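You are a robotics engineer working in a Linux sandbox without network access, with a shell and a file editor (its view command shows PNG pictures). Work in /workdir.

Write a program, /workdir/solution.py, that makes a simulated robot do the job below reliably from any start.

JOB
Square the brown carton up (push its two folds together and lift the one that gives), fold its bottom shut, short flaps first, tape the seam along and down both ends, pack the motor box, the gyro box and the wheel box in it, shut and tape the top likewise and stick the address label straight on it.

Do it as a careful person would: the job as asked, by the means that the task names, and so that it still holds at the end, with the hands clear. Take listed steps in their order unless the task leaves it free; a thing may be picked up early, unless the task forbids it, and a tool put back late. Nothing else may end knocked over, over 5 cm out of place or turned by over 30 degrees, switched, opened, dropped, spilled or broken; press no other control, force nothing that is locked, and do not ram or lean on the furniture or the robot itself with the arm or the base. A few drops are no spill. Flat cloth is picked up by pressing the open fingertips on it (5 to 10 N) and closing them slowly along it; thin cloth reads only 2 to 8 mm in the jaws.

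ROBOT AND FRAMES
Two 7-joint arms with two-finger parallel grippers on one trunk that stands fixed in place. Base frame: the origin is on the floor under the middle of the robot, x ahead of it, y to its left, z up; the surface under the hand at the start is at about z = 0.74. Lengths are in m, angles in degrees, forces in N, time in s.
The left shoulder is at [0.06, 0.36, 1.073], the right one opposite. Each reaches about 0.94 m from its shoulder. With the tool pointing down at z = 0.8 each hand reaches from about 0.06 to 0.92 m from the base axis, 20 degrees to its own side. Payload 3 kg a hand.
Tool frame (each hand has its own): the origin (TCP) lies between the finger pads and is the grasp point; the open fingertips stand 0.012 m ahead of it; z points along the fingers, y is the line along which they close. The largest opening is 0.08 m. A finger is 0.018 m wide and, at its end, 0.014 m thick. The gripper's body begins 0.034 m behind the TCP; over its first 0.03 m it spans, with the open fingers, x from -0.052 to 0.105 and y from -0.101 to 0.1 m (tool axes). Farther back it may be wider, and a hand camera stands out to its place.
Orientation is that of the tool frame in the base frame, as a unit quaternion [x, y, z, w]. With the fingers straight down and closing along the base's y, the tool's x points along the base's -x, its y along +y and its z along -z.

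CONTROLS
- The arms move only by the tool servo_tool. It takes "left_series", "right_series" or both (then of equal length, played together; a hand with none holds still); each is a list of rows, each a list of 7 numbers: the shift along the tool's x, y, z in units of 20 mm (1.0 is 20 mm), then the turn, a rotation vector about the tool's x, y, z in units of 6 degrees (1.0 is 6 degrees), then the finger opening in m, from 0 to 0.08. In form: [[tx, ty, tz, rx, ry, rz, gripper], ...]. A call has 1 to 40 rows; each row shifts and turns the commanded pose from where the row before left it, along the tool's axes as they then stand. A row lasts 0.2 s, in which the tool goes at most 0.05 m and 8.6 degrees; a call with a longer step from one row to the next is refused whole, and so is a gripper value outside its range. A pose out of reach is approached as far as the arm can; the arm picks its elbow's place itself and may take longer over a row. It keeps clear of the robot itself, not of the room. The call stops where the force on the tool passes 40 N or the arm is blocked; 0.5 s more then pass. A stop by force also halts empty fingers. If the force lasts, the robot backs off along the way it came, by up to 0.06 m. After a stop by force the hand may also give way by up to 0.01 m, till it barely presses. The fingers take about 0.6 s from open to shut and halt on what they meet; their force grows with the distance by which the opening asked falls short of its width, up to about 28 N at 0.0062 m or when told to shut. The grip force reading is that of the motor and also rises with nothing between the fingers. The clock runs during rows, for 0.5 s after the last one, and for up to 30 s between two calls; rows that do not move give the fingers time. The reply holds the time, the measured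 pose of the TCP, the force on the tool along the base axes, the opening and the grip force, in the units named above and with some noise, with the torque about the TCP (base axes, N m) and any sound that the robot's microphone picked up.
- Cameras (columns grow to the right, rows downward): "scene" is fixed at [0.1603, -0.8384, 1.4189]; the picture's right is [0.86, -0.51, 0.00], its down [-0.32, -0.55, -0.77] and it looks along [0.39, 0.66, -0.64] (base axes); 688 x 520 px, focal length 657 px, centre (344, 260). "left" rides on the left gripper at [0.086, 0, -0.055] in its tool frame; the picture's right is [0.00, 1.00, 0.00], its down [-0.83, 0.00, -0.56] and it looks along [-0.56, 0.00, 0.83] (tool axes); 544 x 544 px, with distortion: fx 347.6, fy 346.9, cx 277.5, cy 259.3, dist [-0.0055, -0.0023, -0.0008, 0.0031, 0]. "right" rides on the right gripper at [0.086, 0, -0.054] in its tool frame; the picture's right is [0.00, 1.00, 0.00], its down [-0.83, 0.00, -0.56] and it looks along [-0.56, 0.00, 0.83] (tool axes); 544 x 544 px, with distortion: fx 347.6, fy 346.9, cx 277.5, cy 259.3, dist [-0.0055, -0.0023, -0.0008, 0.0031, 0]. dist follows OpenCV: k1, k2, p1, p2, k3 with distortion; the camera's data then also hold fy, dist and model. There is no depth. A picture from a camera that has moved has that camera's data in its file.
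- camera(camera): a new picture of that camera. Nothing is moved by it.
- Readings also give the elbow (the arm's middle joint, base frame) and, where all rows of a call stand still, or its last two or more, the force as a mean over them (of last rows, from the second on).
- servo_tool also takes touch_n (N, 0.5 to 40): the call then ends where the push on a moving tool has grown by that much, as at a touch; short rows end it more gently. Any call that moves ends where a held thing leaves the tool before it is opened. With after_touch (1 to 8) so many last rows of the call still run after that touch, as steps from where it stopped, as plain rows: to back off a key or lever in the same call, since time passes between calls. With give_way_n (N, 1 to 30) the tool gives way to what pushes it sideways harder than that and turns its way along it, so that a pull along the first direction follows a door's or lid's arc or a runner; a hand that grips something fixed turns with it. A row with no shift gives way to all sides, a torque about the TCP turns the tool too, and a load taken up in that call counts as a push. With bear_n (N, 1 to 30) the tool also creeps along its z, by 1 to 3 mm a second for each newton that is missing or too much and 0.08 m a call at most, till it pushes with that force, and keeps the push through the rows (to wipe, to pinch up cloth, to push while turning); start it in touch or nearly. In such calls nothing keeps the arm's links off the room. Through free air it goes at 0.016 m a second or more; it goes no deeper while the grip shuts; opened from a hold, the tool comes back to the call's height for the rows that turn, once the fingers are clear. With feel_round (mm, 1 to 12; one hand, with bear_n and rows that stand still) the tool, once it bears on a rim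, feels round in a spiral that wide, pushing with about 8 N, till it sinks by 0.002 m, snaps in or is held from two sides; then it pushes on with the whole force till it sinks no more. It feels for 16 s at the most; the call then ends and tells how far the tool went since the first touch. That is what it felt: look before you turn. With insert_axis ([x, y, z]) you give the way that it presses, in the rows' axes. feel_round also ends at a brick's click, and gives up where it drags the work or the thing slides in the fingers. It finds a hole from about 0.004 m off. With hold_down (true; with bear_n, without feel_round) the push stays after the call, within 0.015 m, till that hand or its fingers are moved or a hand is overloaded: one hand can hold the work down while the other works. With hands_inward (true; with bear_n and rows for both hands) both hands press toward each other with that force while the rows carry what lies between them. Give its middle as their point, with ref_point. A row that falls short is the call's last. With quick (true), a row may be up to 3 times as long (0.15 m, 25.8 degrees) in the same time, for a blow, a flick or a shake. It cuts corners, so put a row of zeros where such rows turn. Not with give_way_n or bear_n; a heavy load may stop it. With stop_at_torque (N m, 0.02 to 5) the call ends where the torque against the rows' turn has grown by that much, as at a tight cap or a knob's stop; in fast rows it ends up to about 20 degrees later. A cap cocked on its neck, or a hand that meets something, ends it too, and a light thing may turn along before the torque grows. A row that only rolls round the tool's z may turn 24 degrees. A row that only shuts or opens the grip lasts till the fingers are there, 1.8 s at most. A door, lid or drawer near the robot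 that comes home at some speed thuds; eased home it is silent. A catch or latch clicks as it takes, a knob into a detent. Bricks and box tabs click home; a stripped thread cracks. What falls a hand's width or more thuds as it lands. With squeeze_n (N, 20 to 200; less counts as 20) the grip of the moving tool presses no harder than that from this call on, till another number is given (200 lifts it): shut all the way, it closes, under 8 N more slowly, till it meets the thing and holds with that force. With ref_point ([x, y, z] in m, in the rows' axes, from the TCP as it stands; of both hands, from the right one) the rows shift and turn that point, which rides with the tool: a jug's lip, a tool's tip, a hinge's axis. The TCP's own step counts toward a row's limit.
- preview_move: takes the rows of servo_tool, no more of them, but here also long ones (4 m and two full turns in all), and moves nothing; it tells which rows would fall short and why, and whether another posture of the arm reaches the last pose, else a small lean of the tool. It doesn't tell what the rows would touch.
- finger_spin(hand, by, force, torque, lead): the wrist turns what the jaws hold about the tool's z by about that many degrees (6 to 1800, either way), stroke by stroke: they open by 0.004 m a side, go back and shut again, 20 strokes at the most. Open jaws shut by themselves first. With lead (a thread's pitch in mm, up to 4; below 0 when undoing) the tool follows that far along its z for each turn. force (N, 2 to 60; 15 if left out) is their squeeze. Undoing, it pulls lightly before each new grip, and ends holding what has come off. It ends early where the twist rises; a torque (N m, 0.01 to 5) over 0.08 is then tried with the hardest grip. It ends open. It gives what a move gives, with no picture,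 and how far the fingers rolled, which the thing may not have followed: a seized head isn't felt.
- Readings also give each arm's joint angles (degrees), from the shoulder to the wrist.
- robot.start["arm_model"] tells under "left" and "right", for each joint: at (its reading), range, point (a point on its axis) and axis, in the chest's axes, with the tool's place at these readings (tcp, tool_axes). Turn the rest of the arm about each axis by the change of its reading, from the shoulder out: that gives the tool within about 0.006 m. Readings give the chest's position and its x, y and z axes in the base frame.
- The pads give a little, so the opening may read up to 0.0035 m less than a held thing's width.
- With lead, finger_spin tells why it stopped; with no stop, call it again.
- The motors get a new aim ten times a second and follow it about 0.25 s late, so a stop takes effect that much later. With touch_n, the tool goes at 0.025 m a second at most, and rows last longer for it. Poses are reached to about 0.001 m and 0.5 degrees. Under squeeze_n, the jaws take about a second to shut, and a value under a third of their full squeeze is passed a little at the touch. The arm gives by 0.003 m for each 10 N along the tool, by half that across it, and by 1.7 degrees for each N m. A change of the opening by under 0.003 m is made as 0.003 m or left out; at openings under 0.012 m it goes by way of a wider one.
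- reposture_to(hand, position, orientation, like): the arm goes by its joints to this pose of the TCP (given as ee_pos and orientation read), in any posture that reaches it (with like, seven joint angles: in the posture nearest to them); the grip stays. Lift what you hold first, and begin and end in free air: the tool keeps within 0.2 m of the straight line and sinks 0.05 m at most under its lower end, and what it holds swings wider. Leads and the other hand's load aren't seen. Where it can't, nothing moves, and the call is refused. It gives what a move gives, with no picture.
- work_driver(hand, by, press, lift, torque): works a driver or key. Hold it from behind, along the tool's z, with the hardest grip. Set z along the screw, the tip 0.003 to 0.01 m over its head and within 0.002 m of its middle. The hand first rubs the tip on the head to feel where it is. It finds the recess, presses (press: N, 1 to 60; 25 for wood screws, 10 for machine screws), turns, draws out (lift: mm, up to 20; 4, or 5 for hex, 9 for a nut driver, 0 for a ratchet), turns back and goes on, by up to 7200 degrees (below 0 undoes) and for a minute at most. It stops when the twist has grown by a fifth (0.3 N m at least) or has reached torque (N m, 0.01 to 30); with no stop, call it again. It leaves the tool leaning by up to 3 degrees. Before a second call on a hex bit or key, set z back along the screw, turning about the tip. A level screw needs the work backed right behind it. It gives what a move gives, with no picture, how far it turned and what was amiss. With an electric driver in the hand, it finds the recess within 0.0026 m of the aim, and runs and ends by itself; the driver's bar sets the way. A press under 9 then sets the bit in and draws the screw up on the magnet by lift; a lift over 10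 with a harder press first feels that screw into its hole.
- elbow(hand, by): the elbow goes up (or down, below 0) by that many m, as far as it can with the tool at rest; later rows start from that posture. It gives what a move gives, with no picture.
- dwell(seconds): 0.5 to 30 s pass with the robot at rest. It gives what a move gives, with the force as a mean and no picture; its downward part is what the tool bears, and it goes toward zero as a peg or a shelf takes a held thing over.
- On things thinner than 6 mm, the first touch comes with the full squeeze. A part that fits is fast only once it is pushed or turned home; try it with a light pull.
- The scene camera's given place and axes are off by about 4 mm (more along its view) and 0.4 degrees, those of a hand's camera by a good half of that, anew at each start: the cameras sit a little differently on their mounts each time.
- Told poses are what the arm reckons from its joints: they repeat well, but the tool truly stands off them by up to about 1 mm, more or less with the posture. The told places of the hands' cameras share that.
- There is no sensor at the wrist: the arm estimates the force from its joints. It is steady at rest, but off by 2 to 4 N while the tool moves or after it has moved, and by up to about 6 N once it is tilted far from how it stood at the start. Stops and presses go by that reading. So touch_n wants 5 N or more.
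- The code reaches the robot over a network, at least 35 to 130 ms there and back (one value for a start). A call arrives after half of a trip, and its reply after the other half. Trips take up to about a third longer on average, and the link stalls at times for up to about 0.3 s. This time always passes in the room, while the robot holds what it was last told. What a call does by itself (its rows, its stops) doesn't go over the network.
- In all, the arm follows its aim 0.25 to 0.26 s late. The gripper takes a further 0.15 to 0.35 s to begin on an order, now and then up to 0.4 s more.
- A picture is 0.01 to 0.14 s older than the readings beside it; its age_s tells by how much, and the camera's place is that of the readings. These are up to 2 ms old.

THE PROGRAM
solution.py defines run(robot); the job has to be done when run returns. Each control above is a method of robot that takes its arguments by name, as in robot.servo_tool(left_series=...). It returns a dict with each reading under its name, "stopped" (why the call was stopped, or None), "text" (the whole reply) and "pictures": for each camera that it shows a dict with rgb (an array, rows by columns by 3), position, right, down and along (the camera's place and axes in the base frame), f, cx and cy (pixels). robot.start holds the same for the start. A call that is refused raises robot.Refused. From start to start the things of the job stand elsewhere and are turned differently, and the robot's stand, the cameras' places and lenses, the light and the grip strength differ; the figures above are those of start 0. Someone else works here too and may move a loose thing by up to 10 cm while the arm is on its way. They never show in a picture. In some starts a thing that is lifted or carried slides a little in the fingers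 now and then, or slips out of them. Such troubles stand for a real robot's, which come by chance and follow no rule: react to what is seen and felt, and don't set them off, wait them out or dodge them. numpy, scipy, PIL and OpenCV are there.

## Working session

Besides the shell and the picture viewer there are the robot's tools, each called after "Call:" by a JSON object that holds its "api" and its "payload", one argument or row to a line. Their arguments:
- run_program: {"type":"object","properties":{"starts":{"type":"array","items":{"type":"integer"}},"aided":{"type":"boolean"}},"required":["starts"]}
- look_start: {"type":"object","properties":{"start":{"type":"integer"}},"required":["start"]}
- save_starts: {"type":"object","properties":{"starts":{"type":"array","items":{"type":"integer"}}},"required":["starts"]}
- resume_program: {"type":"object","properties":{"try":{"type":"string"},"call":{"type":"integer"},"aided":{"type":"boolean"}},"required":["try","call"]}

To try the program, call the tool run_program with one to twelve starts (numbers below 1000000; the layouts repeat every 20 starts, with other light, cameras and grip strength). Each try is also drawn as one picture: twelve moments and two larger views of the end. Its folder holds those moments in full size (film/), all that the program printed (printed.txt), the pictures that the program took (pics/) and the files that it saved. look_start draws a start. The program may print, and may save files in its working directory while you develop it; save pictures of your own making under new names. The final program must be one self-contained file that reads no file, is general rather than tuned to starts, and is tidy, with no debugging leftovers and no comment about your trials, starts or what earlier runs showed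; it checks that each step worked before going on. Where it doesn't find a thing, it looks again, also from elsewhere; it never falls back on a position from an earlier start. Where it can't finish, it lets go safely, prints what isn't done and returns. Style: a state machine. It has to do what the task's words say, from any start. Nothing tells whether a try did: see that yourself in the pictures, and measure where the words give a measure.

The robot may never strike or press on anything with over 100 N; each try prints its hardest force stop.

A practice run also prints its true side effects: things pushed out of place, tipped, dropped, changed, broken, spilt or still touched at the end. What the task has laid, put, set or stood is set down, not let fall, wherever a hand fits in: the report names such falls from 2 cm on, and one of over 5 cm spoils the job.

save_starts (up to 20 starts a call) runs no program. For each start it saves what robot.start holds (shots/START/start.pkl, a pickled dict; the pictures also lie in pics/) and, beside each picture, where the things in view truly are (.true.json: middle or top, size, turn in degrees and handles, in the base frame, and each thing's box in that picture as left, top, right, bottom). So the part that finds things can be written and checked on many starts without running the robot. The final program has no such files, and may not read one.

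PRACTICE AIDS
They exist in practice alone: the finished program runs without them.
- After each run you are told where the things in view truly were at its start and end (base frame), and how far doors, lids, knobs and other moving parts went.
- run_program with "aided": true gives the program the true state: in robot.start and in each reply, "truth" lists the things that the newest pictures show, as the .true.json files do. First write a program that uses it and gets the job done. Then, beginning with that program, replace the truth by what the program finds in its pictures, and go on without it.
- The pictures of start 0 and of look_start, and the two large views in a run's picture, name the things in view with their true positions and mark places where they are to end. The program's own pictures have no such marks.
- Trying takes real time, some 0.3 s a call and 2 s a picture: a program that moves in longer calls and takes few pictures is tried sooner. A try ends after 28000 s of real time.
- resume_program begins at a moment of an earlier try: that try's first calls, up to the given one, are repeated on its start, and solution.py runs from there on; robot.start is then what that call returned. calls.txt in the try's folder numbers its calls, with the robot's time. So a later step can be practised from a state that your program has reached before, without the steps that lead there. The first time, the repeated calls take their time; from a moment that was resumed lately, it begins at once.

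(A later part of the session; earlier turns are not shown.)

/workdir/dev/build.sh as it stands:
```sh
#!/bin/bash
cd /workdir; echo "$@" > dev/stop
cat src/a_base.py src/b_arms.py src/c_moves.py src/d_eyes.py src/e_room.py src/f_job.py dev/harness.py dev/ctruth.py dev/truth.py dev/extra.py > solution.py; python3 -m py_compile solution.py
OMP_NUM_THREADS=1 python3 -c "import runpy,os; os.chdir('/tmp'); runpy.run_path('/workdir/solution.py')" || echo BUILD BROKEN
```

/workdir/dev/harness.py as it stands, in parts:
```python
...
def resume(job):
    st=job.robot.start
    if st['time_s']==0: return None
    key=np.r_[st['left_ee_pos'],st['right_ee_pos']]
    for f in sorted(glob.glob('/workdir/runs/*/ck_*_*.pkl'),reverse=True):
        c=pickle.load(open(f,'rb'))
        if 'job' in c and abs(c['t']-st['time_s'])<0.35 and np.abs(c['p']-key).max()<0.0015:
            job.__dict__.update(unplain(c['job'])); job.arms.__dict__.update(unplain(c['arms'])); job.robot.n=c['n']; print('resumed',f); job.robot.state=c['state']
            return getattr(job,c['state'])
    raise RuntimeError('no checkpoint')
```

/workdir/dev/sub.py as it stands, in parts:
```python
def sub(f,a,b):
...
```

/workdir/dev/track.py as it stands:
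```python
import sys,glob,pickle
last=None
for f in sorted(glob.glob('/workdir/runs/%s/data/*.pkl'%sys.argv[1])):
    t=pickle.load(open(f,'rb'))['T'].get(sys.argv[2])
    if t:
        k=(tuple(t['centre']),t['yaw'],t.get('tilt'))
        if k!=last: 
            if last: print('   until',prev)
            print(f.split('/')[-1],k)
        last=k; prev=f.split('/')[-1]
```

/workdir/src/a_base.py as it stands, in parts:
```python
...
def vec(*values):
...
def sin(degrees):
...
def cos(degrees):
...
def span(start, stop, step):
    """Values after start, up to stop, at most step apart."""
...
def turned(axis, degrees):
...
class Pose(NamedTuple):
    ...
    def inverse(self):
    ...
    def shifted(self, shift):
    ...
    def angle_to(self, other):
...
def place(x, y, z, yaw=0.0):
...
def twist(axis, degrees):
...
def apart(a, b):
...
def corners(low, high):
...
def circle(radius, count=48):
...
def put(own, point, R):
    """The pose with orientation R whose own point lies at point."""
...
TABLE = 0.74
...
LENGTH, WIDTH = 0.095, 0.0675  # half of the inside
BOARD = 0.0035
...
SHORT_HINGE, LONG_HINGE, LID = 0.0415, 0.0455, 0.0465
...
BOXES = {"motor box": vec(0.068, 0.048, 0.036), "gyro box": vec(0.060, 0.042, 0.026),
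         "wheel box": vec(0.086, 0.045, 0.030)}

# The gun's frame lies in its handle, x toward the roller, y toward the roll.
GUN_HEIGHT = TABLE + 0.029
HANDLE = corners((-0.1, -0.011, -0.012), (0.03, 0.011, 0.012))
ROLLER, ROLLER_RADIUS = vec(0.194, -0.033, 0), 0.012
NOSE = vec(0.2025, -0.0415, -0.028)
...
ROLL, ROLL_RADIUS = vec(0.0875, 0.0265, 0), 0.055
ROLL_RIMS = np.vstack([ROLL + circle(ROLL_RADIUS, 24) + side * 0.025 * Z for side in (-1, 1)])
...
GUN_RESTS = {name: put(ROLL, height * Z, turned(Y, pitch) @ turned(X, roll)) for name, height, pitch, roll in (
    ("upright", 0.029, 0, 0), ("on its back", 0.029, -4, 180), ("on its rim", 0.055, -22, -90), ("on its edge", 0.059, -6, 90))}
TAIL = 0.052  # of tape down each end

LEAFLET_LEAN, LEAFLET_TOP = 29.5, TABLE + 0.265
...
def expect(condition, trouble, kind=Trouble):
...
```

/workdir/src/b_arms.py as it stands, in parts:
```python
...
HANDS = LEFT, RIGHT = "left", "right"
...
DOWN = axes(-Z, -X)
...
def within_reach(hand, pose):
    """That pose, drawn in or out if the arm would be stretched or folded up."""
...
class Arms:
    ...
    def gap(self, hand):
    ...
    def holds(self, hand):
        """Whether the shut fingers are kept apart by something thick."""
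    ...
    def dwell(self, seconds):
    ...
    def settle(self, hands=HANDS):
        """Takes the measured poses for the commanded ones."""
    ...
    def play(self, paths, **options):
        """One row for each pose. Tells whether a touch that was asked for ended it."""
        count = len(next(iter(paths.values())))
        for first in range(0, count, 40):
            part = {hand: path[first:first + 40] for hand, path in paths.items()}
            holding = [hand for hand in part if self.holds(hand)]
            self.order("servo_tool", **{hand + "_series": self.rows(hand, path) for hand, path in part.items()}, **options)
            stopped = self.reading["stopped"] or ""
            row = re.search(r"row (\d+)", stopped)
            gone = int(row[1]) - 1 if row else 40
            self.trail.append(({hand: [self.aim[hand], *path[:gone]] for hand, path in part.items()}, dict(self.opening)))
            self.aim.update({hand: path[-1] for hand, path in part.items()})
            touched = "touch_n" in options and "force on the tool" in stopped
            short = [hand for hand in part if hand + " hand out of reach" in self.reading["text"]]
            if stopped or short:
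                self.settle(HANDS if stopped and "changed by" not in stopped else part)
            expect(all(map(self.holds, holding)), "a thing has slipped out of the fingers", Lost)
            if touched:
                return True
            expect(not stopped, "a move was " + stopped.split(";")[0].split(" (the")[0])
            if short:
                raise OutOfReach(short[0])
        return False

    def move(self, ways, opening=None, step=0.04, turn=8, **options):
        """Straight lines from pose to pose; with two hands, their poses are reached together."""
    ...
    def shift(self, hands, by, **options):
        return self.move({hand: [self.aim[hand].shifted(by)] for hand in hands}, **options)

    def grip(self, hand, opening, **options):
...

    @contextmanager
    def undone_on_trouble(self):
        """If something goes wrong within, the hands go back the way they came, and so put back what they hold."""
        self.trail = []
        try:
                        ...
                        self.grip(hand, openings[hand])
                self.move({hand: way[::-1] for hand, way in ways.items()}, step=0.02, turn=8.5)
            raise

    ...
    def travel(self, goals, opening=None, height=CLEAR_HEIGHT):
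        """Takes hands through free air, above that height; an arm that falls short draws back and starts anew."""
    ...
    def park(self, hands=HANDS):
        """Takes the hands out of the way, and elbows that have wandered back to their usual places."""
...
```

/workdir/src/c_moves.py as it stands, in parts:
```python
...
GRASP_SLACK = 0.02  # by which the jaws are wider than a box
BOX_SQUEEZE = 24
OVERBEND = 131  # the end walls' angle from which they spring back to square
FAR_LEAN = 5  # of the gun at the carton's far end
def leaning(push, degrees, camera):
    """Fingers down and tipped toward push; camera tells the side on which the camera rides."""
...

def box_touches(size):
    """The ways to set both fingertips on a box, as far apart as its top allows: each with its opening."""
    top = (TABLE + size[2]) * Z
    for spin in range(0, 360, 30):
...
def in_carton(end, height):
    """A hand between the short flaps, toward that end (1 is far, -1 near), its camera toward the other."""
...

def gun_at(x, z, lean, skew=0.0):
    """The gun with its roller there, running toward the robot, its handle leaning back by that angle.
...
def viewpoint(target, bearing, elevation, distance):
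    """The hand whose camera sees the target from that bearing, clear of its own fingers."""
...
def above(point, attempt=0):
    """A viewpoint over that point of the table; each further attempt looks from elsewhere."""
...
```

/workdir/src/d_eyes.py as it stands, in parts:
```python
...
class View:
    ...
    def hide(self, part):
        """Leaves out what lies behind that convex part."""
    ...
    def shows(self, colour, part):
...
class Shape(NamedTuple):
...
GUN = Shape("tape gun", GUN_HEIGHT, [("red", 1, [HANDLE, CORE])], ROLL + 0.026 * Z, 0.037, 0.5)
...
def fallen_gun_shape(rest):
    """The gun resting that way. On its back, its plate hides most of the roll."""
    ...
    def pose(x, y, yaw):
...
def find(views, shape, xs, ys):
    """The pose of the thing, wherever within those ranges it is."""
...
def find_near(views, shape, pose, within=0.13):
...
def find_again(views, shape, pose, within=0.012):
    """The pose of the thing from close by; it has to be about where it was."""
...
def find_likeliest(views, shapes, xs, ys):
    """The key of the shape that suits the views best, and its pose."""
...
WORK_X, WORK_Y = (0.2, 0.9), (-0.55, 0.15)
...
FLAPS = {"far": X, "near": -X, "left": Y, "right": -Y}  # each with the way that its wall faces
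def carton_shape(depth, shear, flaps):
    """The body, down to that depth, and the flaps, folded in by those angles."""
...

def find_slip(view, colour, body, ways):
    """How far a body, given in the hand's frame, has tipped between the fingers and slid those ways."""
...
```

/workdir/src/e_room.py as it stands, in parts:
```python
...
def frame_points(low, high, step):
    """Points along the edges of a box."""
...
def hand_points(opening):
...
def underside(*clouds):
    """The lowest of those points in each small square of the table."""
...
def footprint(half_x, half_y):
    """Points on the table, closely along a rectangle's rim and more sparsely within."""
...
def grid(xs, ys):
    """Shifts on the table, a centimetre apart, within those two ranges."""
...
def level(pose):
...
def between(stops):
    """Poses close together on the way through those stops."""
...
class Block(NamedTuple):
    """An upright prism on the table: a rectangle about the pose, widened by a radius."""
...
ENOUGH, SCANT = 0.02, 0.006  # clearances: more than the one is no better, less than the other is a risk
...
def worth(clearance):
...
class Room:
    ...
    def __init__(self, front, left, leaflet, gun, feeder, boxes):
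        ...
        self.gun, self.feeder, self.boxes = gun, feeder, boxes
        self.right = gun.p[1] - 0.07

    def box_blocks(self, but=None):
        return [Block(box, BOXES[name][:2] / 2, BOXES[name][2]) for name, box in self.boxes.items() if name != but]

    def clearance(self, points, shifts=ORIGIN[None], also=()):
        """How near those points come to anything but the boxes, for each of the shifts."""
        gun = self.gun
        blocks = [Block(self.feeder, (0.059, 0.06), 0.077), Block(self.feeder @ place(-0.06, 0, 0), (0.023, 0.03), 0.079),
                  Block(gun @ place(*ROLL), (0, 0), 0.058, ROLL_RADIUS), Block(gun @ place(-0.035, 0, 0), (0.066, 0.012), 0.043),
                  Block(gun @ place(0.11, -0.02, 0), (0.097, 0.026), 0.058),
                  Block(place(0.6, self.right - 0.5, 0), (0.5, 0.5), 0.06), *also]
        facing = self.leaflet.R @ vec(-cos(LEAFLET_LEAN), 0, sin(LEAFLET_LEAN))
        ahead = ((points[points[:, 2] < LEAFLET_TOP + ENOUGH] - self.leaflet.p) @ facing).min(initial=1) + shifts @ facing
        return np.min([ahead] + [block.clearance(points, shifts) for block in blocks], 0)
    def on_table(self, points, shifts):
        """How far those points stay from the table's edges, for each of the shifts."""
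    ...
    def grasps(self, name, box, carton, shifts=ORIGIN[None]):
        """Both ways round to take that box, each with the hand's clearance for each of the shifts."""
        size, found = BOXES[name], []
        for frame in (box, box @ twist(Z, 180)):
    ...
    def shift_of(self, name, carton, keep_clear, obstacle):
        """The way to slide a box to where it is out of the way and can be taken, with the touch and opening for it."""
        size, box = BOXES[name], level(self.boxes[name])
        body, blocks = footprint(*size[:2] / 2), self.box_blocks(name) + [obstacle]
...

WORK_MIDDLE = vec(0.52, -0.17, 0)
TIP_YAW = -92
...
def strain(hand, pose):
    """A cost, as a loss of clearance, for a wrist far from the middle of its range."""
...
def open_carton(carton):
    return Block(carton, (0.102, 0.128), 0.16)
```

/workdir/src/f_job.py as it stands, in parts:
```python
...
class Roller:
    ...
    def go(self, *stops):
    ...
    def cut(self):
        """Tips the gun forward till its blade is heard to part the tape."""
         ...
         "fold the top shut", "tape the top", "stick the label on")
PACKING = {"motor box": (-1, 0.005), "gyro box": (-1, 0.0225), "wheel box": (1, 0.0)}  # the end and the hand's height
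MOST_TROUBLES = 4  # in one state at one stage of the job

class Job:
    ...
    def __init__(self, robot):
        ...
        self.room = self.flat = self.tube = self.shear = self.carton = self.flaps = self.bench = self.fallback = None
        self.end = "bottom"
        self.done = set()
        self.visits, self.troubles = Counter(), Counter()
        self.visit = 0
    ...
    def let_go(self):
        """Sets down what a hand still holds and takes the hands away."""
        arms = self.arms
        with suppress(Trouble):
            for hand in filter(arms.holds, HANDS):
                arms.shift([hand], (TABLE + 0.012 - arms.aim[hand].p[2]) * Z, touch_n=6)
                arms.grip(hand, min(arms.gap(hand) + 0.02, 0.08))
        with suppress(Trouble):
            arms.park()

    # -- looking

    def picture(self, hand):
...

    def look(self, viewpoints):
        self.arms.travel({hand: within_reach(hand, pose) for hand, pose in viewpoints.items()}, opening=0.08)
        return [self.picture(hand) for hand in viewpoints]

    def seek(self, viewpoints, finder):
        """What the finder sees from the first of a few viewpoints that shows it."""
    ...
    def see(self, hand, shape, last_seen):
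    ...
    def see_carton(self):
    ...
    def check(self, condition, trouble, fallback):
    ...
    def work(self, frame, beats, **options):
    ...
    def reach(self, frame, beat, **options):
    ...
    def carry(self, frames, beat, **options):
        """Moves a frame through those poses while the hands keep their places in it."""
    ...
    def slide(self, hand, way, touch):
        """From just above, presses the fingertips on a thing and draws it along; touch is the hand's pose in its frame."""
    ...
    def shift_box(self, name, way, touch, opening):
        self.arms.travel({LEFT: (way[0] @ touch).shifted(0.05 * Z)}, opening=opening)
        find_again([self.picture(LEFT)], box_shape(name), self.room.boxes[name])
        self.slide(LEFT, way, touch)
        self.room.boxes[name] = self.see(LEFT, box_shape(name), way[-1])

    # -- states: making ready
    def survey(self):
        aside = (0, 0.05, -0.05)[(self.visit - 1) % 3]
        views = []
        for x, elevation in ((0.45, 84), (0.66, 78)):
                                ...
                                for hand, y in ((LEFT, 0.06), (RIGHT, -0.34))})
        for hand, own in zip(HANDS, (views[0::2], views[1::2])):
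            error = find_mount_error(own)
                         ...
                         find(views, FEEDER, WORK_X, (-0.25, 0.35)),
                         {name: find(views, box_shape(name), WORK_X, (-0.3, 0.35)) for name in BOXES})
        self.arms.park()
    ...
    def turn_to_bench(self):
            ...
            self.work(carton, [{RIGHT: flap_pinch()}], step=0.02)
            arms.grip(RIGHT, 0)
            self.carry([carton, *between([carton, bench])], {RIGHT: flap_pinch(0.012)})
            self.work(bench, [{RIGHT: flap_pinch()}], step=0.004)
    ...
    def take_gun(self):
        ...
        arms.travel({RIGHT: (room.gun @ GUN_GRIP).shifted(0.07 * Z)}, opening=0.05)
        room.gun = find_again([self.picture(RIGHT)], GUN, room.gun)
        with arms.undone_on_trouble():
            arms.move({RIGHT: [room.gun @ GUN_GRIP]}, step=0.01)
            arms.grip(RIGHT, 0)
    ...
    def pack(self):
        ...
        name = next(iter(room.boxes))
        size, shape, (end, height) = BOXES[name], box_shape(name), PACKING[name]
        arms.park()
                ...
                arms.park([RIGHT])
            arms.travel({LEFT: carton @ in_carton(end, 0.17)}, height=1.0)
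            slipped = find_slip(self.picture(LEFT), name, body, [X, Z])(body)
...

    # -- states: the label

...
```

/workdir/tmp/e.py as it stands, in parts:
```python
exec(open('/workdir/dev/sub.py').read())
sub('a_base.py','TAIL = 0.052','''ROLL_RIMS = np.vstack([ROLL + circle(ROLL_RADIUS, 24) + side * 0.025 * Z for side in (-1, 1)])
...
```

```bash
cd /workdir; cp -r src src_old_106; cp dev/extra_std.py dev/extra.py; cat > tmp/ed.py <<'EOF'
exec(open('/workdir/dev/sub.py').read())
# ---- base
sub('a_base.py','''         "wheel box": vec(0.086, 0.045, 0.030)}
''','''         "wheel box": vec(0.086, 0.045, 0.030)}
FLOOR, STACK = 2 * BOARD - LID, 0.07  # in the carton's frame, and how high boxes may be stacked on it
''')
sub('a_base.py','''HANDLE = corners((-0.1, -0.011, -0.012), (0.03, 0.011, 0.012))
''','''HANDLE, HANDLE_END = corners((-0.1, -0.011, -0.012), (0.03, 0.011, 0.012)), -0.078 * X
''')
sub('a_base.py','''    ("upright", 0.029, 0, 0), ("on its back", 0.029, -4, 180), ("on its rim", 0.055, -22, -90), ("on its edge", 0.059, -6, 90))}
''','''    ("upright", 0.029, 0, 0), ("on its back", 0.029, -4, 180), ("on its rim", 0.055, -22, -90), ("on its edge", 0.059, -6, 90))}
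LYING = "upright", "on its back"
''')
# ---- arms
sub('b_arms.py','''            expect(all(map(self.holds, holding)), "a thing has slipped out of the fingers", Lost)
''','''            if "left the tool" in stopped:
                self.dwell(1.5)
            expect(all(map(self.holds, holding)), "a thing has slipped out of the fingers", Lost)
''')
sub('b_arms.py','''                self.move({hand: way[::-1] for hand, way in ways.items()}, step=0.02, turn=8.5)
''','''                with suppress(OutOfReach):
                    self.move({hand: way[::-1] for hand, way in ways.items()}, step=0.02, turn=8.5)
''')
sub('b_arms.py','''    @contextmanager
''','''    def set_down(self, hands):
        """Lowers what those hands hold till it touches, and lets it go."""
        for hand in filter(self.holds, hands):
            self.shift([hand], (TABLE + 0.014 - self.aim[hand].p[2]) * Z, touch_n=6)
            self.grip(hand, min(self.gap(hand) + 0.02, 0.08))

    @contextmanager
''')
# ---- moves
sub('c_moves.py','''def box_touches(size):
    """The ways to set both fingertips on a box, as far apart as its top allows: each with its opening."""
''','''def touches_on(size):
    """The ways to set both fingertips on a top of that size and height, as far apart as it allows: each with its opening."""
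''')
sub('c_moves.py','''def gun_at(x, z''','''def on_fallen_gun(rest):
    """The hand that takes the gun from that rest, and its opening: across the standing roll, or at the handle's end."""
    if rest not in LYING:
        return Pose(vec(-0.012, 0, 0.098), DOWN), 0.08
    camera = -X if rest == "upright" else X
    return Pose(GUN_RESTS[rest](HANDLE_END) + 0.003 * Z, leaning(camera, 12, camera)), 0.05


def over_handle_end(ahead, rise, lean):
    return Pose(HANDLE_END + vec(ahead, 0, rise), leaning(-X, lean, -X))


def laying_down():
    """The hand's shifts while the gun, hanging by its handle's end, swings about its nose from the touch on."""
    length = NOSE[0] - HANDLE_END[0]
    return [length * vec(sin(10) - sin(angle), 0, cos(angle) - cos(10)) for angle in span(10, 45, 5)]


def tipped(rest, angle):
    """The turn by which the standing gun tips over toward its plate."""
    plate = -GUN_RESTS[rest].R[:, 2]
    return put(0.029 * plate, 0.029 * plate, turned(np.cross(Z, plate), angle))


def gun_at(x, z''')
# ---- room
sub('e_room.py','''        self.right = gun.p[1] - 0.07

    def box_blocks(self, but=None):
        return [Block(box, BOXES[name][:2] / 2, BOXES[name][2]) for name, box in self.boxes.items() if name != but]
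''','''        self.right = gun.p[1] - 0.07
        self.sizes = dict(BOXES)  # as the boxes lie
        self.gun_away = False

    def box_shape(self, name):
        return box_shape(name, self.sizes[name])

    def box_blocks(self, but=None):
        return [Block(box, self.sizes[name][:2] / 2, self.sizes[name][2]) for name, box in self.boxes.items() if name != but]
''')
cut('e_room.py','''        gun = self.gun
        blocks = [Block(self.feeder''','''        facing = self.leaflet''','''        blocks = [Block(self.feeder, (0.059, 0.06), 0.077), Block(self.feeder @ place(-0.06, 0, 0), (0.023, 0.03), 0.079),
                  Block(place(0.6, self.right - 0.5, 0), (0.5, 0.5), 0.06), *also]
        if not self.gun_away:
            blocks += [Block(self.gun @ place(*ROLL), (0, 0), 0.058, ROLL_RADIUS), Block(self.gun @ place(-0.035, 0, 0), (0.066, 0.012), 0.043),
                       Block(self.gun @ place(0.11, -0.02, 0), (0.097, 0.026), 0.058)]
''')
sub('e_room.py','size, found = BOXES[name], []','size, found = self.sizes[name], []')
cut('e_room.py','''        size, box = BOXES[name], level(self.boxes[name])''','''WORK_MIDDLE = ''','''        size, box = self.sizes[name], level(self.boxes[name])
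        body, blocks = footprint(*size[:2] / 2), self.box_blocks(name) + [obstacle]
        shifts = grid((box.p[0] - 0.16, box.p[0] + 0.16), (box.p[1] - 0.08, box.p[1] + 0.16))

        def clearance(turn):
            return np.min([self.clearance(turn(body), shifts, blocks), self.on_table(turn(body), shifts),
                           Block(turn, size[:2] / 2, size[2]).clearance(keep_clear, -shifts),
                           np.maximum(*(clear for _, clear in self.grasps(name, turn, carton, shifts)))], 0)

        return self.best_slide(LEFT, box, body, size, blocks, shifts, clearance)

    def gun_hemmed_in(self, rest, gun, carton):
        """How to shift the fallen gun, if it cannot be taken where it lies."""
        gun, (take, opening) = level(gun), on_fallen_gun(rest)
        take, body = take.shifted(TABLE * Z), underside(GUN_RESTS[rest](GUN_OUTLINE) + TABLE * Z)
        hand, blocks = underside(take(hand_points(opening))), self.box_blocks() + [shut_carton(carton)]
        shifts = np.vstack([gun.p, grid((gun.p[0] - 0.2, gun.p[0] + 0.12), (gun.p[1] - 0.2, gun.p[1] + 0.12))[::3]])

        def graspable(turn, shifts):
            hands = [turn.shifted(shift) @ take for shift in shifts]
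            return self.clearance(turn(hand), shifts, blocks) - [strain(RIGHT, pose) + apart(pose, within_reach(RIGHT, pose)) for pose in hands]

        def clearance(turn):
            return np.min([self.clearance(turn(body), shifts, blocks), self.on_table(circle(0.04), shifts), graspable(turn, shifts)], 0)

        if graspable(twist(Z, gun.yaw), shifts[:1])[0] < SCANT / 2:
            return self.best_slide(RIGHT, gun, body, vec(0.09, 0.09, GUN_RESTS[rest](ROLL_RIMS)[:, 2].max()), blocks, shifts, clearance)
        return None

    def best_slide(self, hand, start, body, top, blocks, shifts, clearance):
        """The way to slide a body to where the clearance for its turn is good, with the touch on its top and the opening."""
        touches = [(touch, opening, underside(touch(hand_points(opening)))) for touch, opening in touches_on(top)]
        goals, options = [], []
        for by in range(-90, 91, 15):
            turn = twist(Z, start.yaw + by)
            score = worth(clearance(turn)) - 0.06 * np.linalg.norm(shifts - start.p, axis=1) - 5e-5 * abs(by)
            goals += [(score[i], turn.shifted(shifts[i])) for i in np.argsort(-score)[:6]]
        lies_free = min(self.clearance(start(body), also=blocks)[0], SCANT)
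        for score, goal in goals:
            way = [start, *between([start, goal])]
            trail = self.clearance(np.vstack([pose(body) for pose in way]), also=blocks)[0] - lies_free
            for touch, opening, outline in touches:
                clear = self.clearance(np.vstack([pose(outline) for pose in way[::3] + way[-1:]]), also=blocks)[0]
                if clear > SCANT / 2:
                    clear -= max(strain(hand, pose @ touch) for pose in (start, goal))
                    merit = score + 3 * min(trail, 0) + worth(min(clear, 0.01)) + 0.04 * opening - 0.01 * touch.R[2, 2]
                    options.append((merit, [start, goal], touch, opening))
        return max(options, key=lambda option: option[0], default=())[1:]


GUN_OUTLINE = np.vstack([ROLL_RIMS, frame_points(HANDLE[0], HANDLE[-1], 0.015), frame_points((0.13, -0.044, -0.028), (0.203, -0.02, 0.028), 0.015)])
''')
sub('e_room.py','''    return Block(carton, (0.102, 0.128), 0.16)
''','''    return Block(carton, (0.102, 0.128), 0.16)


def shut_carton(carton):
    return Block(carton, (0.102, 0.075), carton.p[2] + LID + 0.04 - TABLE)
''')
# ---- job
sub('f_job.py','''PACKING = {"motor box": (-1, 0.005), "gyro box": (-1, 0.0225), "wheel box": (1, 0.0)}  # the end and the hand's height
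''','')
sub('f_job.py','''        self.end = "bottom"
''','''        self.end = "bottom"
        self.stacks = {-1: 0.0, 1: 0.0}  # of boxes at the carton's near and far ends
''')
cut('f_job.py','''        arms = self.arms
        with suppress(Trouble):
            for hand in filter''','''    # -- looking''','''        with suppress(Trouble):
            self.arms.set_down(HANDS)
        with suppress(Trouble):
            self.arms.park()

''')
sub('f_job.py','''    def look(self, viewpoints):
''','''    def look(self, viewpoints):
        self.arms.set_down(viewpoints)
''')
sub('f_job.py','''    def seek(self, viewpoints, finder):''','''    def overview(self):
        """Views of the whole table, by the hands in turn, and from elsewhere at each visit."""
        aside = (0, 0.05, -0.05)[(self.visit - 1) % 3]
        return [view for x, elevation in ((0.45, 84), (0.66, 78))
                for view in self.look({hand: viewpoint(vec(x, y + aside, TABLE), 180, elevation, 0.5)
                                       for hand, y in ((LEFT, 0.06), (RIGHT, -0.34))})]

    def past_carton(self, views):
        for view in views:
            for part in carton_shape(self.carton.p[2] - TABLE, 0, self.flaps.values()):
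                view.hide(self.carton(part))
        return views

    def search(self, shapes, ys):
        """The key of the shape in which a thing has come to rest somewhere on the table, and its pose."""
        _, rough = find_likeliest(self.past_carton(self.overview()), shapes, WORK_X, ys)
        self.arms.park()
        x, y, _ = rough.p
        views = [view for attempt in range(3) for view in self.look({LEFT if y > -0.15 else RIGHT: above(rough.p, attempt)})]
        self.arms.park()
        return find_likeliest(self.past_carton(views), shapes, (x - 0.1, x + 0.1), (y - 0.1, y + 0.1))

    def seek(self, viewpoints, finder):''')
sub('f_job.py','''        find_again([self.picture(LEFT)], box_shape(name), self.room.boxes[name])
        self.slide(LEFT, way, touch)
        self.room.boxes[name] = self.see(LEFT, box_shape(name), way[-1])
''','''        find_again([self.picture(LEFT)], self.room.box_shape(name), self.room.boxes[name])
        self.slide(LEFT, way, touch)
        self.room.boxes[name] = self.see(LEFT, self.room.box_shape(name), way[-1])
''')
cut('f_job.py','''        aside = (0, 0.05, -0.05)[(self.visit - 1) % 3]
        views = []''','''        for hand, own in zip''','''        views = self.overview()
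''')
sub('f_job.py','{name: find(views, box_shape(name), WORK_X, (-0.3, 0.35)) for name in BOXES})','{name: find(views, box_shape(name, size), WORK_X, (-0.3, 0.35)) for name, size in BOXES.items()})')
sub('f_job.py','''        room.gun = find_again([self.picture(RIGHT)], GUN, room.gun)
        with arms''','''        room.gun = find_again([self.picture(RIGHT)], GUN, room.gun)
        room.gun_away, self.fallback = True, self.put_gun_back
        with arms''')
sub('f_job.py','''            arms.grip(RIGHT, 0)
            expect(0.017''','''            arms.grip(RIGHT, 0, squeeze_n=FULL_SQUEEZE)
            expect(0.017''')
sub('c_moves.py','BOX_SQUEEZE = 24\n','LIGHT_SQUEEZE, BOX_SQUEEZE, FULL_SQUEEZE = 20, 24, 200\n')
sub('f_job.py','''        arms.park()
        self.flaps = dict.fromkeys(FLAPS, 90)
        return self.check_tape
''','''        self.flaps, self.fallback = dict.fromkeys(FLAPS, 90), self.find_gun
        arms.park([LEFT])
        find_again(self.look({RIGHT: above(gun(ROLL))}), GUN, gun, 0.03)
        self.room.gun_away = False
        return self.check_tape

    def find_gun(self):
        """Looks for the gun that has slipped away, and brings it a step nearer to lying in its place."""
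        room, carton = self.room, self.see_carton()
        rest, gun = self.search({rest: fallen_gun_shape(rest) for rest in GUN_RESTS}, (-0.8, 0.1))
        lies = gun @ GUN_RESTS[rest]
        if apart(lies, room.gun) < 0.03 and lies.angle_to(room.gun) < 12:
            room.gun, room.gun_away = lies, False
            return self.check_tape
        self.check(self.visit < 8, "the tape gun cannot be brought back", None)
        shift = room.gun_hemmed_in(rest, gun, carton)
        if shift:
            self.drag_gun(*shift)
        else:
            take, opening = on_fallen_gun(rest)
            self.reach(gun.shifted(0.1 * Z), {RIGHT: take}, opening=opening)
            self.work(gun, [{RIGHT: take}], step=0.01)
            self.arms.grip(RIGHT, 0, squeeze_n=LIGHT_SQUEEZE if rest in LYING else FULL_SQUEEZE)
            expect(self.arms.holds(RIGHT), "the tape gun was missed")
            self.lay_gun_down() if rest in LYING else self.tip_gun_over(rest, take)
        return self.find_gun

    def drag_gun(self, way, touch, opening):
        arms = self.arms
        self.reach(way[0].shifted(0.1 * Z), {RIGHT: touch}, opening=opening)
        self.work(way[0].shifted(-0.03 * Z), [{RIGHT: touch}], touch_n=6)
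        self.carry(between(way), {RIGHT: way[0].inverse() @ arms.aim[RIGHT]}, step=0.009, bear_n=12)
        arms.settle([RIGHT])

    def lay_gun_down(self):
        """Lifts the gun so that it swings down between the fingers, and lays it in its place with its plate below."""
        arms, home, shifts = self.arms, self.room.gun, laying_down()
        ahead = -shifts[-1][0]
        arms.shift([RIGHT], 0.2 * Z, step=0.015)
        arms.move({RIGHT: [within_reach(RIGHT, arms.aim[RIGHT].shifted((self.carton.p[2] + 0.4 - arms.aim[RIGHT].p[2]) * Z))]}, step=0.015)
        arms.travel({RIGHT: within_reach(RIGHT, home @ over_handle_end(ahead, 0.31, 0))}, height=arms.aim[RIGHT].p[2])
        arms.move({RIGHT: [within_reach(RIGHT, home @ over_handle_end(ahead, 0.31, lean)) for lean in (30, 55, 30, 0)]}, turn=5)
        self.work(home, [{RIGHT: over_handle_end(ahead, 0.2, 0)}], touch_n=6)
        rise = arms.aim[RIGHT].p[2] - home.p[2]
        self.work(home, [{RIGHT: over_handle_end(ahead + x, rise + z, 0)} for x, _, z in shifts] + [{RIGHT: over_handle_end(0, 0.003, 12)}], step=0.01)
        arms.grip(RIGHT, 0.05)

    def tip_gun_over(self, rest, take):
        """Carries the standing gun by its roll to beside its place, and tips it over into that."""
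        beside = level(self.room.gun @ (tipped(rest, 90) @ GUN_RESTS[rest]).inverse()).shifted(TABLE * Z)
        self.reach(beside.shifted(0.02 * Z), {RIGHT: take}, height=self.carton.p[2] + 0.23)
        self.carry([beside.shifted(0.004 * Z) @ tipped(rest, angle) for angle in (0, *span(0, 48, 6))], {RIGHT: take}, step=0.01)
        self.arms.grip(RIGHT, 0.08)
        self.arms.shift([RIGHT], -0.08 * self.arms.aim[RIGHT].R[:, 2], step=0.01)
''')
cut('f_job.py','''        size, shape, (end, height) = BOXES[name]''','''        arms.park()
        room.boxes[name] = self.see''','''        size, shape, self.fallback = room.sizes[name], room.box_shape(name), self.find_box
        end = min(self.stacks, key=lambda end: max(self.stacks[end] + size[2], STACK))
''')
cut('f_job.py','''            arms.travel({LEFT: carton @ in_carton(end, 0.17)}, height=1.0)''','''    # -- states: the label''','''            arms.travel({LEFT: carton @ in_carton(end, 0.17)}, height=0.96)
            slipped = find_slip(self.picture(LEFT), name, body, [X, Z])(body)
            slid, sunk = (slipped - body)[:, 0].mean(), slipped[:, 2].max() - body[:, 2].max()
            expect(abs(slid) < 0.016 and sunk < 0.02, f"the {name} has slid in the fingers")
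            spot, top = carton @ place(end * np.clip(slid, -0.008, 0.008), 0, 0), FLOOR + self.stacks[end] + size[2]
            self.work(spot, [{LEFT: in_carton(end, max(0.06, top + 0.04))}], step=0.02)
            self.work(spot, [{LEFT: in_carton(end, max(top + max(sunk - 0.005, 0), 0.002))}], step=0.005, touch_n=15)
            expect(arms.aim[LEFT].p[2] - carton.p[2] < SHORT_HINGE + sunk, f"the {name} does not go in")
        arms.grip(LEFT, size[1] + 0.006)
        self.work(spot, [{LEFT: in_carton(end, 0.16)}], step=0.02)
        expect(self.picture(LEFT).shows(name, (carton @ in_carton(end, top + 0.004))(body)), f"the {name} is not in the carton")
        return self.packed(name, end, size[2])

    def packed(self, name, end, height):
        del self.room.boxes[name]
        self.stacks[end] += height
        self.done.add(f"pack the {name}")
        return self.pack if self.room.boxes else self.fold_short_flaps

    def find_box(self):
        """Looks for the box that is due; if it has slipped away, it may lie in the carton or on another of its faces."""
        room, carton = self.room, self.see_carton()
        name = next(iter(room.boxes))
        self.arms.park([LEFT])
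        with suppress(Unseen):
            return self.packed(name, find_in_carton(self.look({RIGHT: above(carton.p)}), name, carton), STACK)
        sizes = [vec(*np.delete(BOXES[name], up), BOXES[name][up]) for up in range(3)]
        up, room.boxes[name] = self.search({up: box_shape(name, size) for up, size in enumerate(sizes)}, (room.gun.p[1] + 0.1, 0.4))
        room.sizes[up] = sizes[up]
        return self.pack

''')
sub('f_job.py','room.sizes[up] = sizes[up]','room.sizes[name] = sizes[up]')
sub('d_eyes.py','''def find_slip(view''','''def find_in_carton(views, name, carton):
    """The end of the open carton (1 is far, -1 near) toward which that box lies in it."""
    shape = box_shape(name, BOXES[name], TABLE + 0.02)._replace(least=0.3)
    x, y, _ = carton.inverse()(find_near(views, shape, carton, LENGTH).p)
    expect(abs(x) < LENGTH and abs(y) < WIDTH, name, Unseen)
    return 1 if x > 0 else -1


def find_slip(view''')
EOF
python3 tmp/ed.py && python3 - <<'EOF'
s=open('/workdir/dev/harness.py').read()
s=s.replace("job.robot.state=c['state']\n","job.robot.state=c['state']\n            if job.room: job.room.__dict__.setdefault('sizes',dict(BOXES)); job.room.__dict__.setdefault('gun_away',c['state'] in('tape','put_gun_back'))\n            if 'stacks' not in c['job']: job.stacks[-1]=sum(BOXES[n][2] for n in('motor box','gyro box') if 'pack the '+n in job.done)\n")
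open('/workdir/dev/harness.py','w').write(s)
EOF
dev/build.sh; grep -n "box_touches\|PACKING" src/*.py dev/dry.py tmp/plan*.py
```

```text
(no output)
```

```bash
cd /workdir; dev/build.sh fold_long_flaps
```

```text
(no output)
```

Call:
{"api": "resume_program", "payload": {
  "try": "105_start90",
  "call": 277,
  "aided": true
}}

```text
start 90: the program ran to its end; ended at 837 s after 134 calls; force stops 2, the hardest at 49 N; side effects: none; picture: runs/107_start90/film.png
truly, at the start (base frame, m): brown carton middle [0.54, -0.151, 0.742], turned -100.0 degrees; motor box middle [0.33, -0.038, 0.758], turned 9.0 degrees; brown carton inside top [0.502, -0.144, 0.811], turned -100.0 degrees; gyro box middle [0.334, 0.056, 0.753], turned 173.0 degrees; wheel box middle [0.422, 0.136, 0.755], turned -86.0 degrees; address label middle [0.576, 0.076, 0.815], turned -78.0 degrees; brown carton back top flap middle [0.593, -0.298, 0.75], turned to 0.0 degrees (shut 90.0, open 0.0); carton leaflet middle [0.779, -0.232, 0.873], turned -90.0 degrees; brown carton back wall middle [0.516, -0.284, 0.75], turned to 178.0 degrees (shut 90.0, open 0.0); brown carton right wall middle [0.511, -0.311, 0.744], turned to 2.0 degrees (shut 90.0, open 0.0); red tape gun middle [0.49, -0.454, 0.769], turned 12.0 degrees; brown carton front top flap middle [0.618, -0.165, 0.742], turned to 0.0 degrees (shut 90.0, open 0.0); label feeder middle [0.613, 0.084, 0.777], turned -78.0 degrees; brown carton back bottom flap middle [0.438, -0.27, 0.75], turned to 0.0 degrees (shut 90.0, open 0.0); brown carton right bottom flap middle [0.437, -0.298, 0.744], turned to -0.0 degrees (shut 90.0, open 0.0); brown carton left top flap middle [0.619, -0.137, 0.748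], turned to 0.0 degrees (shut 90.0, open 0.0)
truly, at the end (base frame, m): brown carton middle [0.452, -0.049, 0.786], turned 15.0 degrees; motor box middle [0.437, -0.132, 0.765], turned -163.0 degrees; brown carton inside top [0.471, -0.116, 0.748], turned 15.0 degrees; gyro box middle [0.433, -0.127, 0.796], turned 15.0 degrees; wheel box middle [0.52, -0.108, 0.762], turned 15.0 degrees; address label middle [0.576, 0.076, 0.815], turned -78.0 degrees; brown carton right top flap middle [0.538, -0.099, 0.841], turned to 65.6 degrees (shut 90.0, open 0.0); brown carton right wall middle [0.567, -0.089, 0.786], turned to 87.2 degrees (shut 90.0, open 0.0); brown carton back top flap middle [0.502, -0.206, 0.854], turned to -48.3 degrees (shut 90.0, open 0.0); brown carton front top flap middle [0.446, -0.024, 0.854], turned to -48.0 degrees (shut 90.0, open 0.0); brown carton right bottom flap middle [0.535, -0.1, 0.746], turned to 89.8 degrees (shut 90.0, open 0.0); brown carton back wall middle [0.495, -0.181, 0.786], turned to 92.8 degrees (shut 90.0, open 0.0); label feeder middle [0.613, 0.084, 0.777], turned -78.0 degrees; brown carton left top flap middle [0.408, -0.132, 0.846], turned to 57.4 degrees (shut 90.0, open 0.0); brown carton back bottom flap middle [0.486, -0.148, 0.742], turned to 90.0 degrees (shut 90.0, open 0.0); carton leaflet middle [0.779, -0.232, 0.873], turned -90.0 degrees
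truly, parts that move: brown carton back top flap turns from 90 (shut) to 0 (open) degrees: 0 at the start, -85.1 to 1.6 on the way, -48.3 at the end; brown carton back wall turns from 90 (shut) to 0 (open) degrees: 178 at the start, 53.2 to 178 on the way, 92.8 at the end; brown carton right wall turns from 90 (shut) to 0 (open) degrees: 2 at the start, 2 to 126.8 on the way, 87.2 at the end; brown carton front top flap turns from 90 (shut) to 0 (open) degrees: 0 at the start, -84.2 to 1.7 on the way, -48 at the end; brown carton back bottom flap turns from 90 (shut) to 0 (open) degrees: 0 at the start, -1.5 to 90.4 on the way, 90 at the end; brown carton right bottom flap turns from 90 (shut) to 0 (open) degrees: -0 at the start, -0 to 152.6 on the way, 89.8 at the end; brown carton left top flap turns from 90 (shut) to 0 (open) degrees: 0 at the start, 0 to 98.6 on the way, 57.4 at the end; brown carton left bottom flap turns from 90 (shut) to 0 (open) degrees: 0 at the start, 0 to 154.1 on the way, 89.8 at the end
```

```bash
cd /workdir; cut -c1-200 runs/107_start90/log.txt | grep -v "^ *[lr] \["; python3 dev/track.py 107_start90 "gyro box"; python3 dev/track.py 107_start90 "motor box"
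```

```text
resumed /workdir/runs/105_start90/ck_277_pack.pkl
   282 carton at 0.462 -0.119 18 flaps 0 -2 -49 -49 (-0 -0 -48 -48) err   0.9  -0.1   0.3 sh 87.2 q0.84
   287 gyro box at 0.334 0.095 173 err   1.4  -0.5   0.2 q0.92
   290 gyro box at 0.334 0.094 173 err   0.6  -0.1   0.2 q0.99
   STOP 293 stopped in row 13 (left hand): the held thing left the tool; the commanded pose is now the measured one
   SOUND 293 ['thud']
pack: a thing has slipped out of the fingers
  297 t=630  l[0.333 0.071 0.960] F[2 0 0] g0.0 j4=154| r[0.441 -0.520 1.079] F[0 1 -0] g79.8 j4=142|  fbf=90.3 ftf=-48 lbf=89.9 lw=87.2 rbf=89.9 | C [0.437, -0.054, 0.786] yaw 18.0 tilt 90
== find_box call 298 t=632
   303 carton at 0.462 -0.119 18 flaps 0 -2 -49 -49 (-0 -0 -48 -48) err   1.0   0.1   0.0 sh 87.2 q0.84
   307 fit_shape: the gyro box was not found q0.84
   317 gyro box at 0.339 0.074 5 err   1.0  -0.7  25.1 q0.99
   317 gyro box at 0.341 0.073 145 err  -0.8  -0.1 -15.5 q0.91
   317 gyro box at 0.339 0.074 160 err   1.5  -0.0  -0.1 q0.92
   328 gyro box at 0.334 0.074 166 err   6.3   1.4   5.8 q0.92
   328 gyro box at 0.338 0.073 166 err   1.5   1.0   6.0 q0.86
   328 gyro box at 0.339 0.073 160 err   1.0   0.1  -0.3 q0.82
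== pack call 329 t=672
   334 carton at 0.462 -0.119 18 flaps 0 -2 -49 -49 (-0 -0 -48 -48) err   0.7  -0.1   0.2 sh 87.2 q0.84
   338 gyro box at 0.338 0.074 161 err   1.6   0.0   1.1 q0.92
   341 gyro box at 0.339 0.073 161 err   1.0   0.3   0.5 q0.99
   in hand gyro box [-0.5  0.  -0.7] 0.5 q0.72 true [-0.2 -0.3 -0.4] tilt 0
== pack call 354 t=718
   359 carton at 0.461 -0.119 18 flaps 0 -2 -49 -49 (-0 -0 -48 -48) err   0.4  -0.2   0.2 sh 87.2 q0.80
   364 wheel box at 0.422 0.136 94 err   0.1   0.2   0.4 q0.93
   367 wheel box at 0.422 0.136 94 err  -0.3  -0.1  -0.1 q1.00
   in hand wheel box [-0.   0.  -0.9] 0.3 q0.64 true [-0.2 -0.1 -0.7] tilt 0
== fold_short_flaps call 379 t=764
   384 carton at 0.462 -0.119 18 flaps 0 -2 -49 -49 (-0 -0 -48 -48) err   0.5  -0.4   0.2 sh 87.2 q0.73
   STOP 389 stopped in row 20 (right hand): the force on the tool passed its limit at 49 N (the readings are from after the stop); the commanded pose is now the measured one
   STOP 390 stopped in row 3 (right hand): the force on the tool passed its limit at 49 N (the readings are from after the stop); the commanded pose is now the measured one
fold_short_flaps: a move was stopped in row 3 (right hand): the force on the tool passed its limit at 49 N
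  393 t=791  l[0.374 -0.143 0.837] F[-1 1 4] g56.0 j4=123| r[0.560 -0.090 0.847] F[1 -1 5] g54.9 j4=111|  bbf=90.1 btf=-50.7 ftf=-47.8 lbf=89.9 ltf=69.6 lw=87.2 rbf=89.9 rtf=37.4 | C [0.465, -0.048, 0
== fold_short_flaps call 394 t=792
   399 carton at 0.490 -0.112 16 flaps 24 38 -49 -49 (24 39 -48 -48) err   1.3  -0.3   0.4 sh 87.2 q0.63
== fold_long_flaps call 411 t=837
end 411 836.9 not done: ['fold the top shut', 'tape the top', 'stick the label on']
280_pack_left.pkl ((0.335, 0.094, 0.753), 173.0, 0)
   until 290_pack_left.pkl
301_find_box_left.pkl ((0.34, 0.073, 0.753), 160.0, 0)
   until 341_pack_left.pkl
347_pack_left.pkl ((0.419, -0.133, 0.941), 18.0, 0)
   until 347_pack_left.pkl
353_pack_left.pkl ((0.421, -0.133, 0.796), 18.0, 0)
   until 384_fold_short_flaps_right.pkl
397_fold_short_flaps_left.pkl ((0.448, -0.126, 0.796), 16.0, 0)
280_pack_left.pkl ((0.426, -0.137, 0.765), -161.0, 0)
   until 384_fold_short_flaps_right.pkl
397_fold_short_flaps_left.pkl ((0.453, -0.13, 0.765), -162.0, 0)
```

```bash
cd /workdir; sed -n '/== fold_short_flaps/,$p' runs/107_start90/log.txt | cut -c1-300 | head -14; sed -n '384,394p' runs/107_start90/calls.txt | cut -c1-200; ls runs/107_start90/pics | tail -30; cat dev/pics.py dev/show.py
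```

```text
== fold_short_flaps call 379 t=764
   384 carton at 0.462 -0.119 18 flaps 0 -2 -49 -49 (-0 -0 -48 -48) err   0.5  -0.4   0.2 sh 87.2 q0.73
   STOP 389 stopped in row 20 (right hand): the force on the tool passed its limit at 49 N (the readings are from after the stop); the commanded pose is now the measured one
   STOP 390 stopped in row 3 (right hand): the force on the tool passed its limit at 49 N (the readings are from after the stop); the commanded pose is now the measured one
fold_short_flaps: a move was stopped in row 3 (right hand): the force on the tool passed its limit at 49 N
  393 t=791  l[0.374 -0.143 0.837] F[-1 1 4] g56.0 j4=123| r[0.560 -0.090 0.847] F[1 -1 5] g54.9 j4=111|  bbf=90.1 btf=-50.7 ftf=-47.8 lbf=89.9 ltf=69.6 lw=87.2 rbf=89.9 rtf=37.4 | C [0.465, -0.048, 0.786] yaw 17.0 tilt 90
      l [ 33  29  23 123 -78  22  49] elbow [0.23 0.21 1.31]
      r [-34  55  64 111 -34  60 -60] elbow [ 0.33 -0.46  1.22]
== fold_short_flaps call 394 t=792
   399 carton at 0.490 -0.112 16 flaps 24 38 -49 -49 (24 39 -48 -48) err   1.3  -0.3   0.4 sh 87.2 q0.63
== fold_long_flaps call 411 t=837
end 411 836.9 not done: ['fold the top shut', 'tape the top', 'stick the label on']
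384 771.2 s camera
385 776.7 s servo_tool
386 779.9 s reposture_to
387 784.0 s servo_tool
388 785.2 s servo_tool
389 789.8 s servo_tool
390 790.9 s servo_tool
391 791.0 s camera
392 791.1 s camera
393 791.2 s camera
394 792.3 s dwell
394_left.json
394_left.png
400_left.json
400_left.png
404_left.json
404_left.png
406_right.json
406_right.png
411_left.json
411_left.png
414_left.json
414_left.png
420_left.json
420_left.png
426_left.json
426_left.png
430_left.json
430_left.png
432_right.json
432_right.png
440_scene.json
440_scene.png
441_left.json
441_left.png
442_right.json
442_right.png
446_left.json
446_left.png
448_right.json
448_right.png
import sys,glob,cv2,numpy as np
run,cols,scale=sys.argv[1],int(sys.argv[2]),float(sys.argv[3]); fs=[]
for a in sys.argv[4:]:
    fs+=sorted(glob.glob('/workdir/runs/%s/pics/%s*.png'%(run,a)) or glob.glob('/workdir/runs/%s/%s*.png'%(run,a)))
ims=[cv2.resize(cv2.imread(f),None,fx=scale,fy=scale,interpolation=cv2.INTER_AREA) for f in fs]
h=max(i.shape[0] for i in ims); w=max(i.shape[1] for i in ims); cols=min(cols,len(ims)); g=np.zeros((-(-len(ims)//cols)*h,cols*w,3),np.uint8)
for k,(i,f) in enumerate(zip(ims,fs)):
    cv2.putText(i,f.split('/')[-1][:-4],(4,14),0,0.45,(0,255,255),1); g[k//cols*h:k//cols*h+i.shape[0],k%cols*w:k%cols*w+i.shape[1]]=i
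cv2.imwrite('/workdir/tmp/m.png',g)
import sys,glob; sys.path.insert(0,'/workdir/dev')
from data import load,sheet
run,cols,scale=sys.argv[1],int(sys.argv[2]),float(sys.argv[3]); fs=[]
for a in sys.argv[4:]:
    r=run
    if ':' in a: r,a=a.split(':')
    fs+=sorted(glob.glob('/workdir/runs/%s*/data/%s*.pkl'%(r,('%03d_'%int(a)) if a.isdigit() else '*'+a)))
sheet([load(f)['pic']['rgb'] for f in fs],cols,scale,names=[f.split('/')[-3][-2:]+' '+f.split('/')[-1][:-4] for f in fs])
```

```bash
cd /workdir; python3 dev/pics.py 107_start90 3 0.9 440_ 441_ 442_
```

```text
(no output)
```

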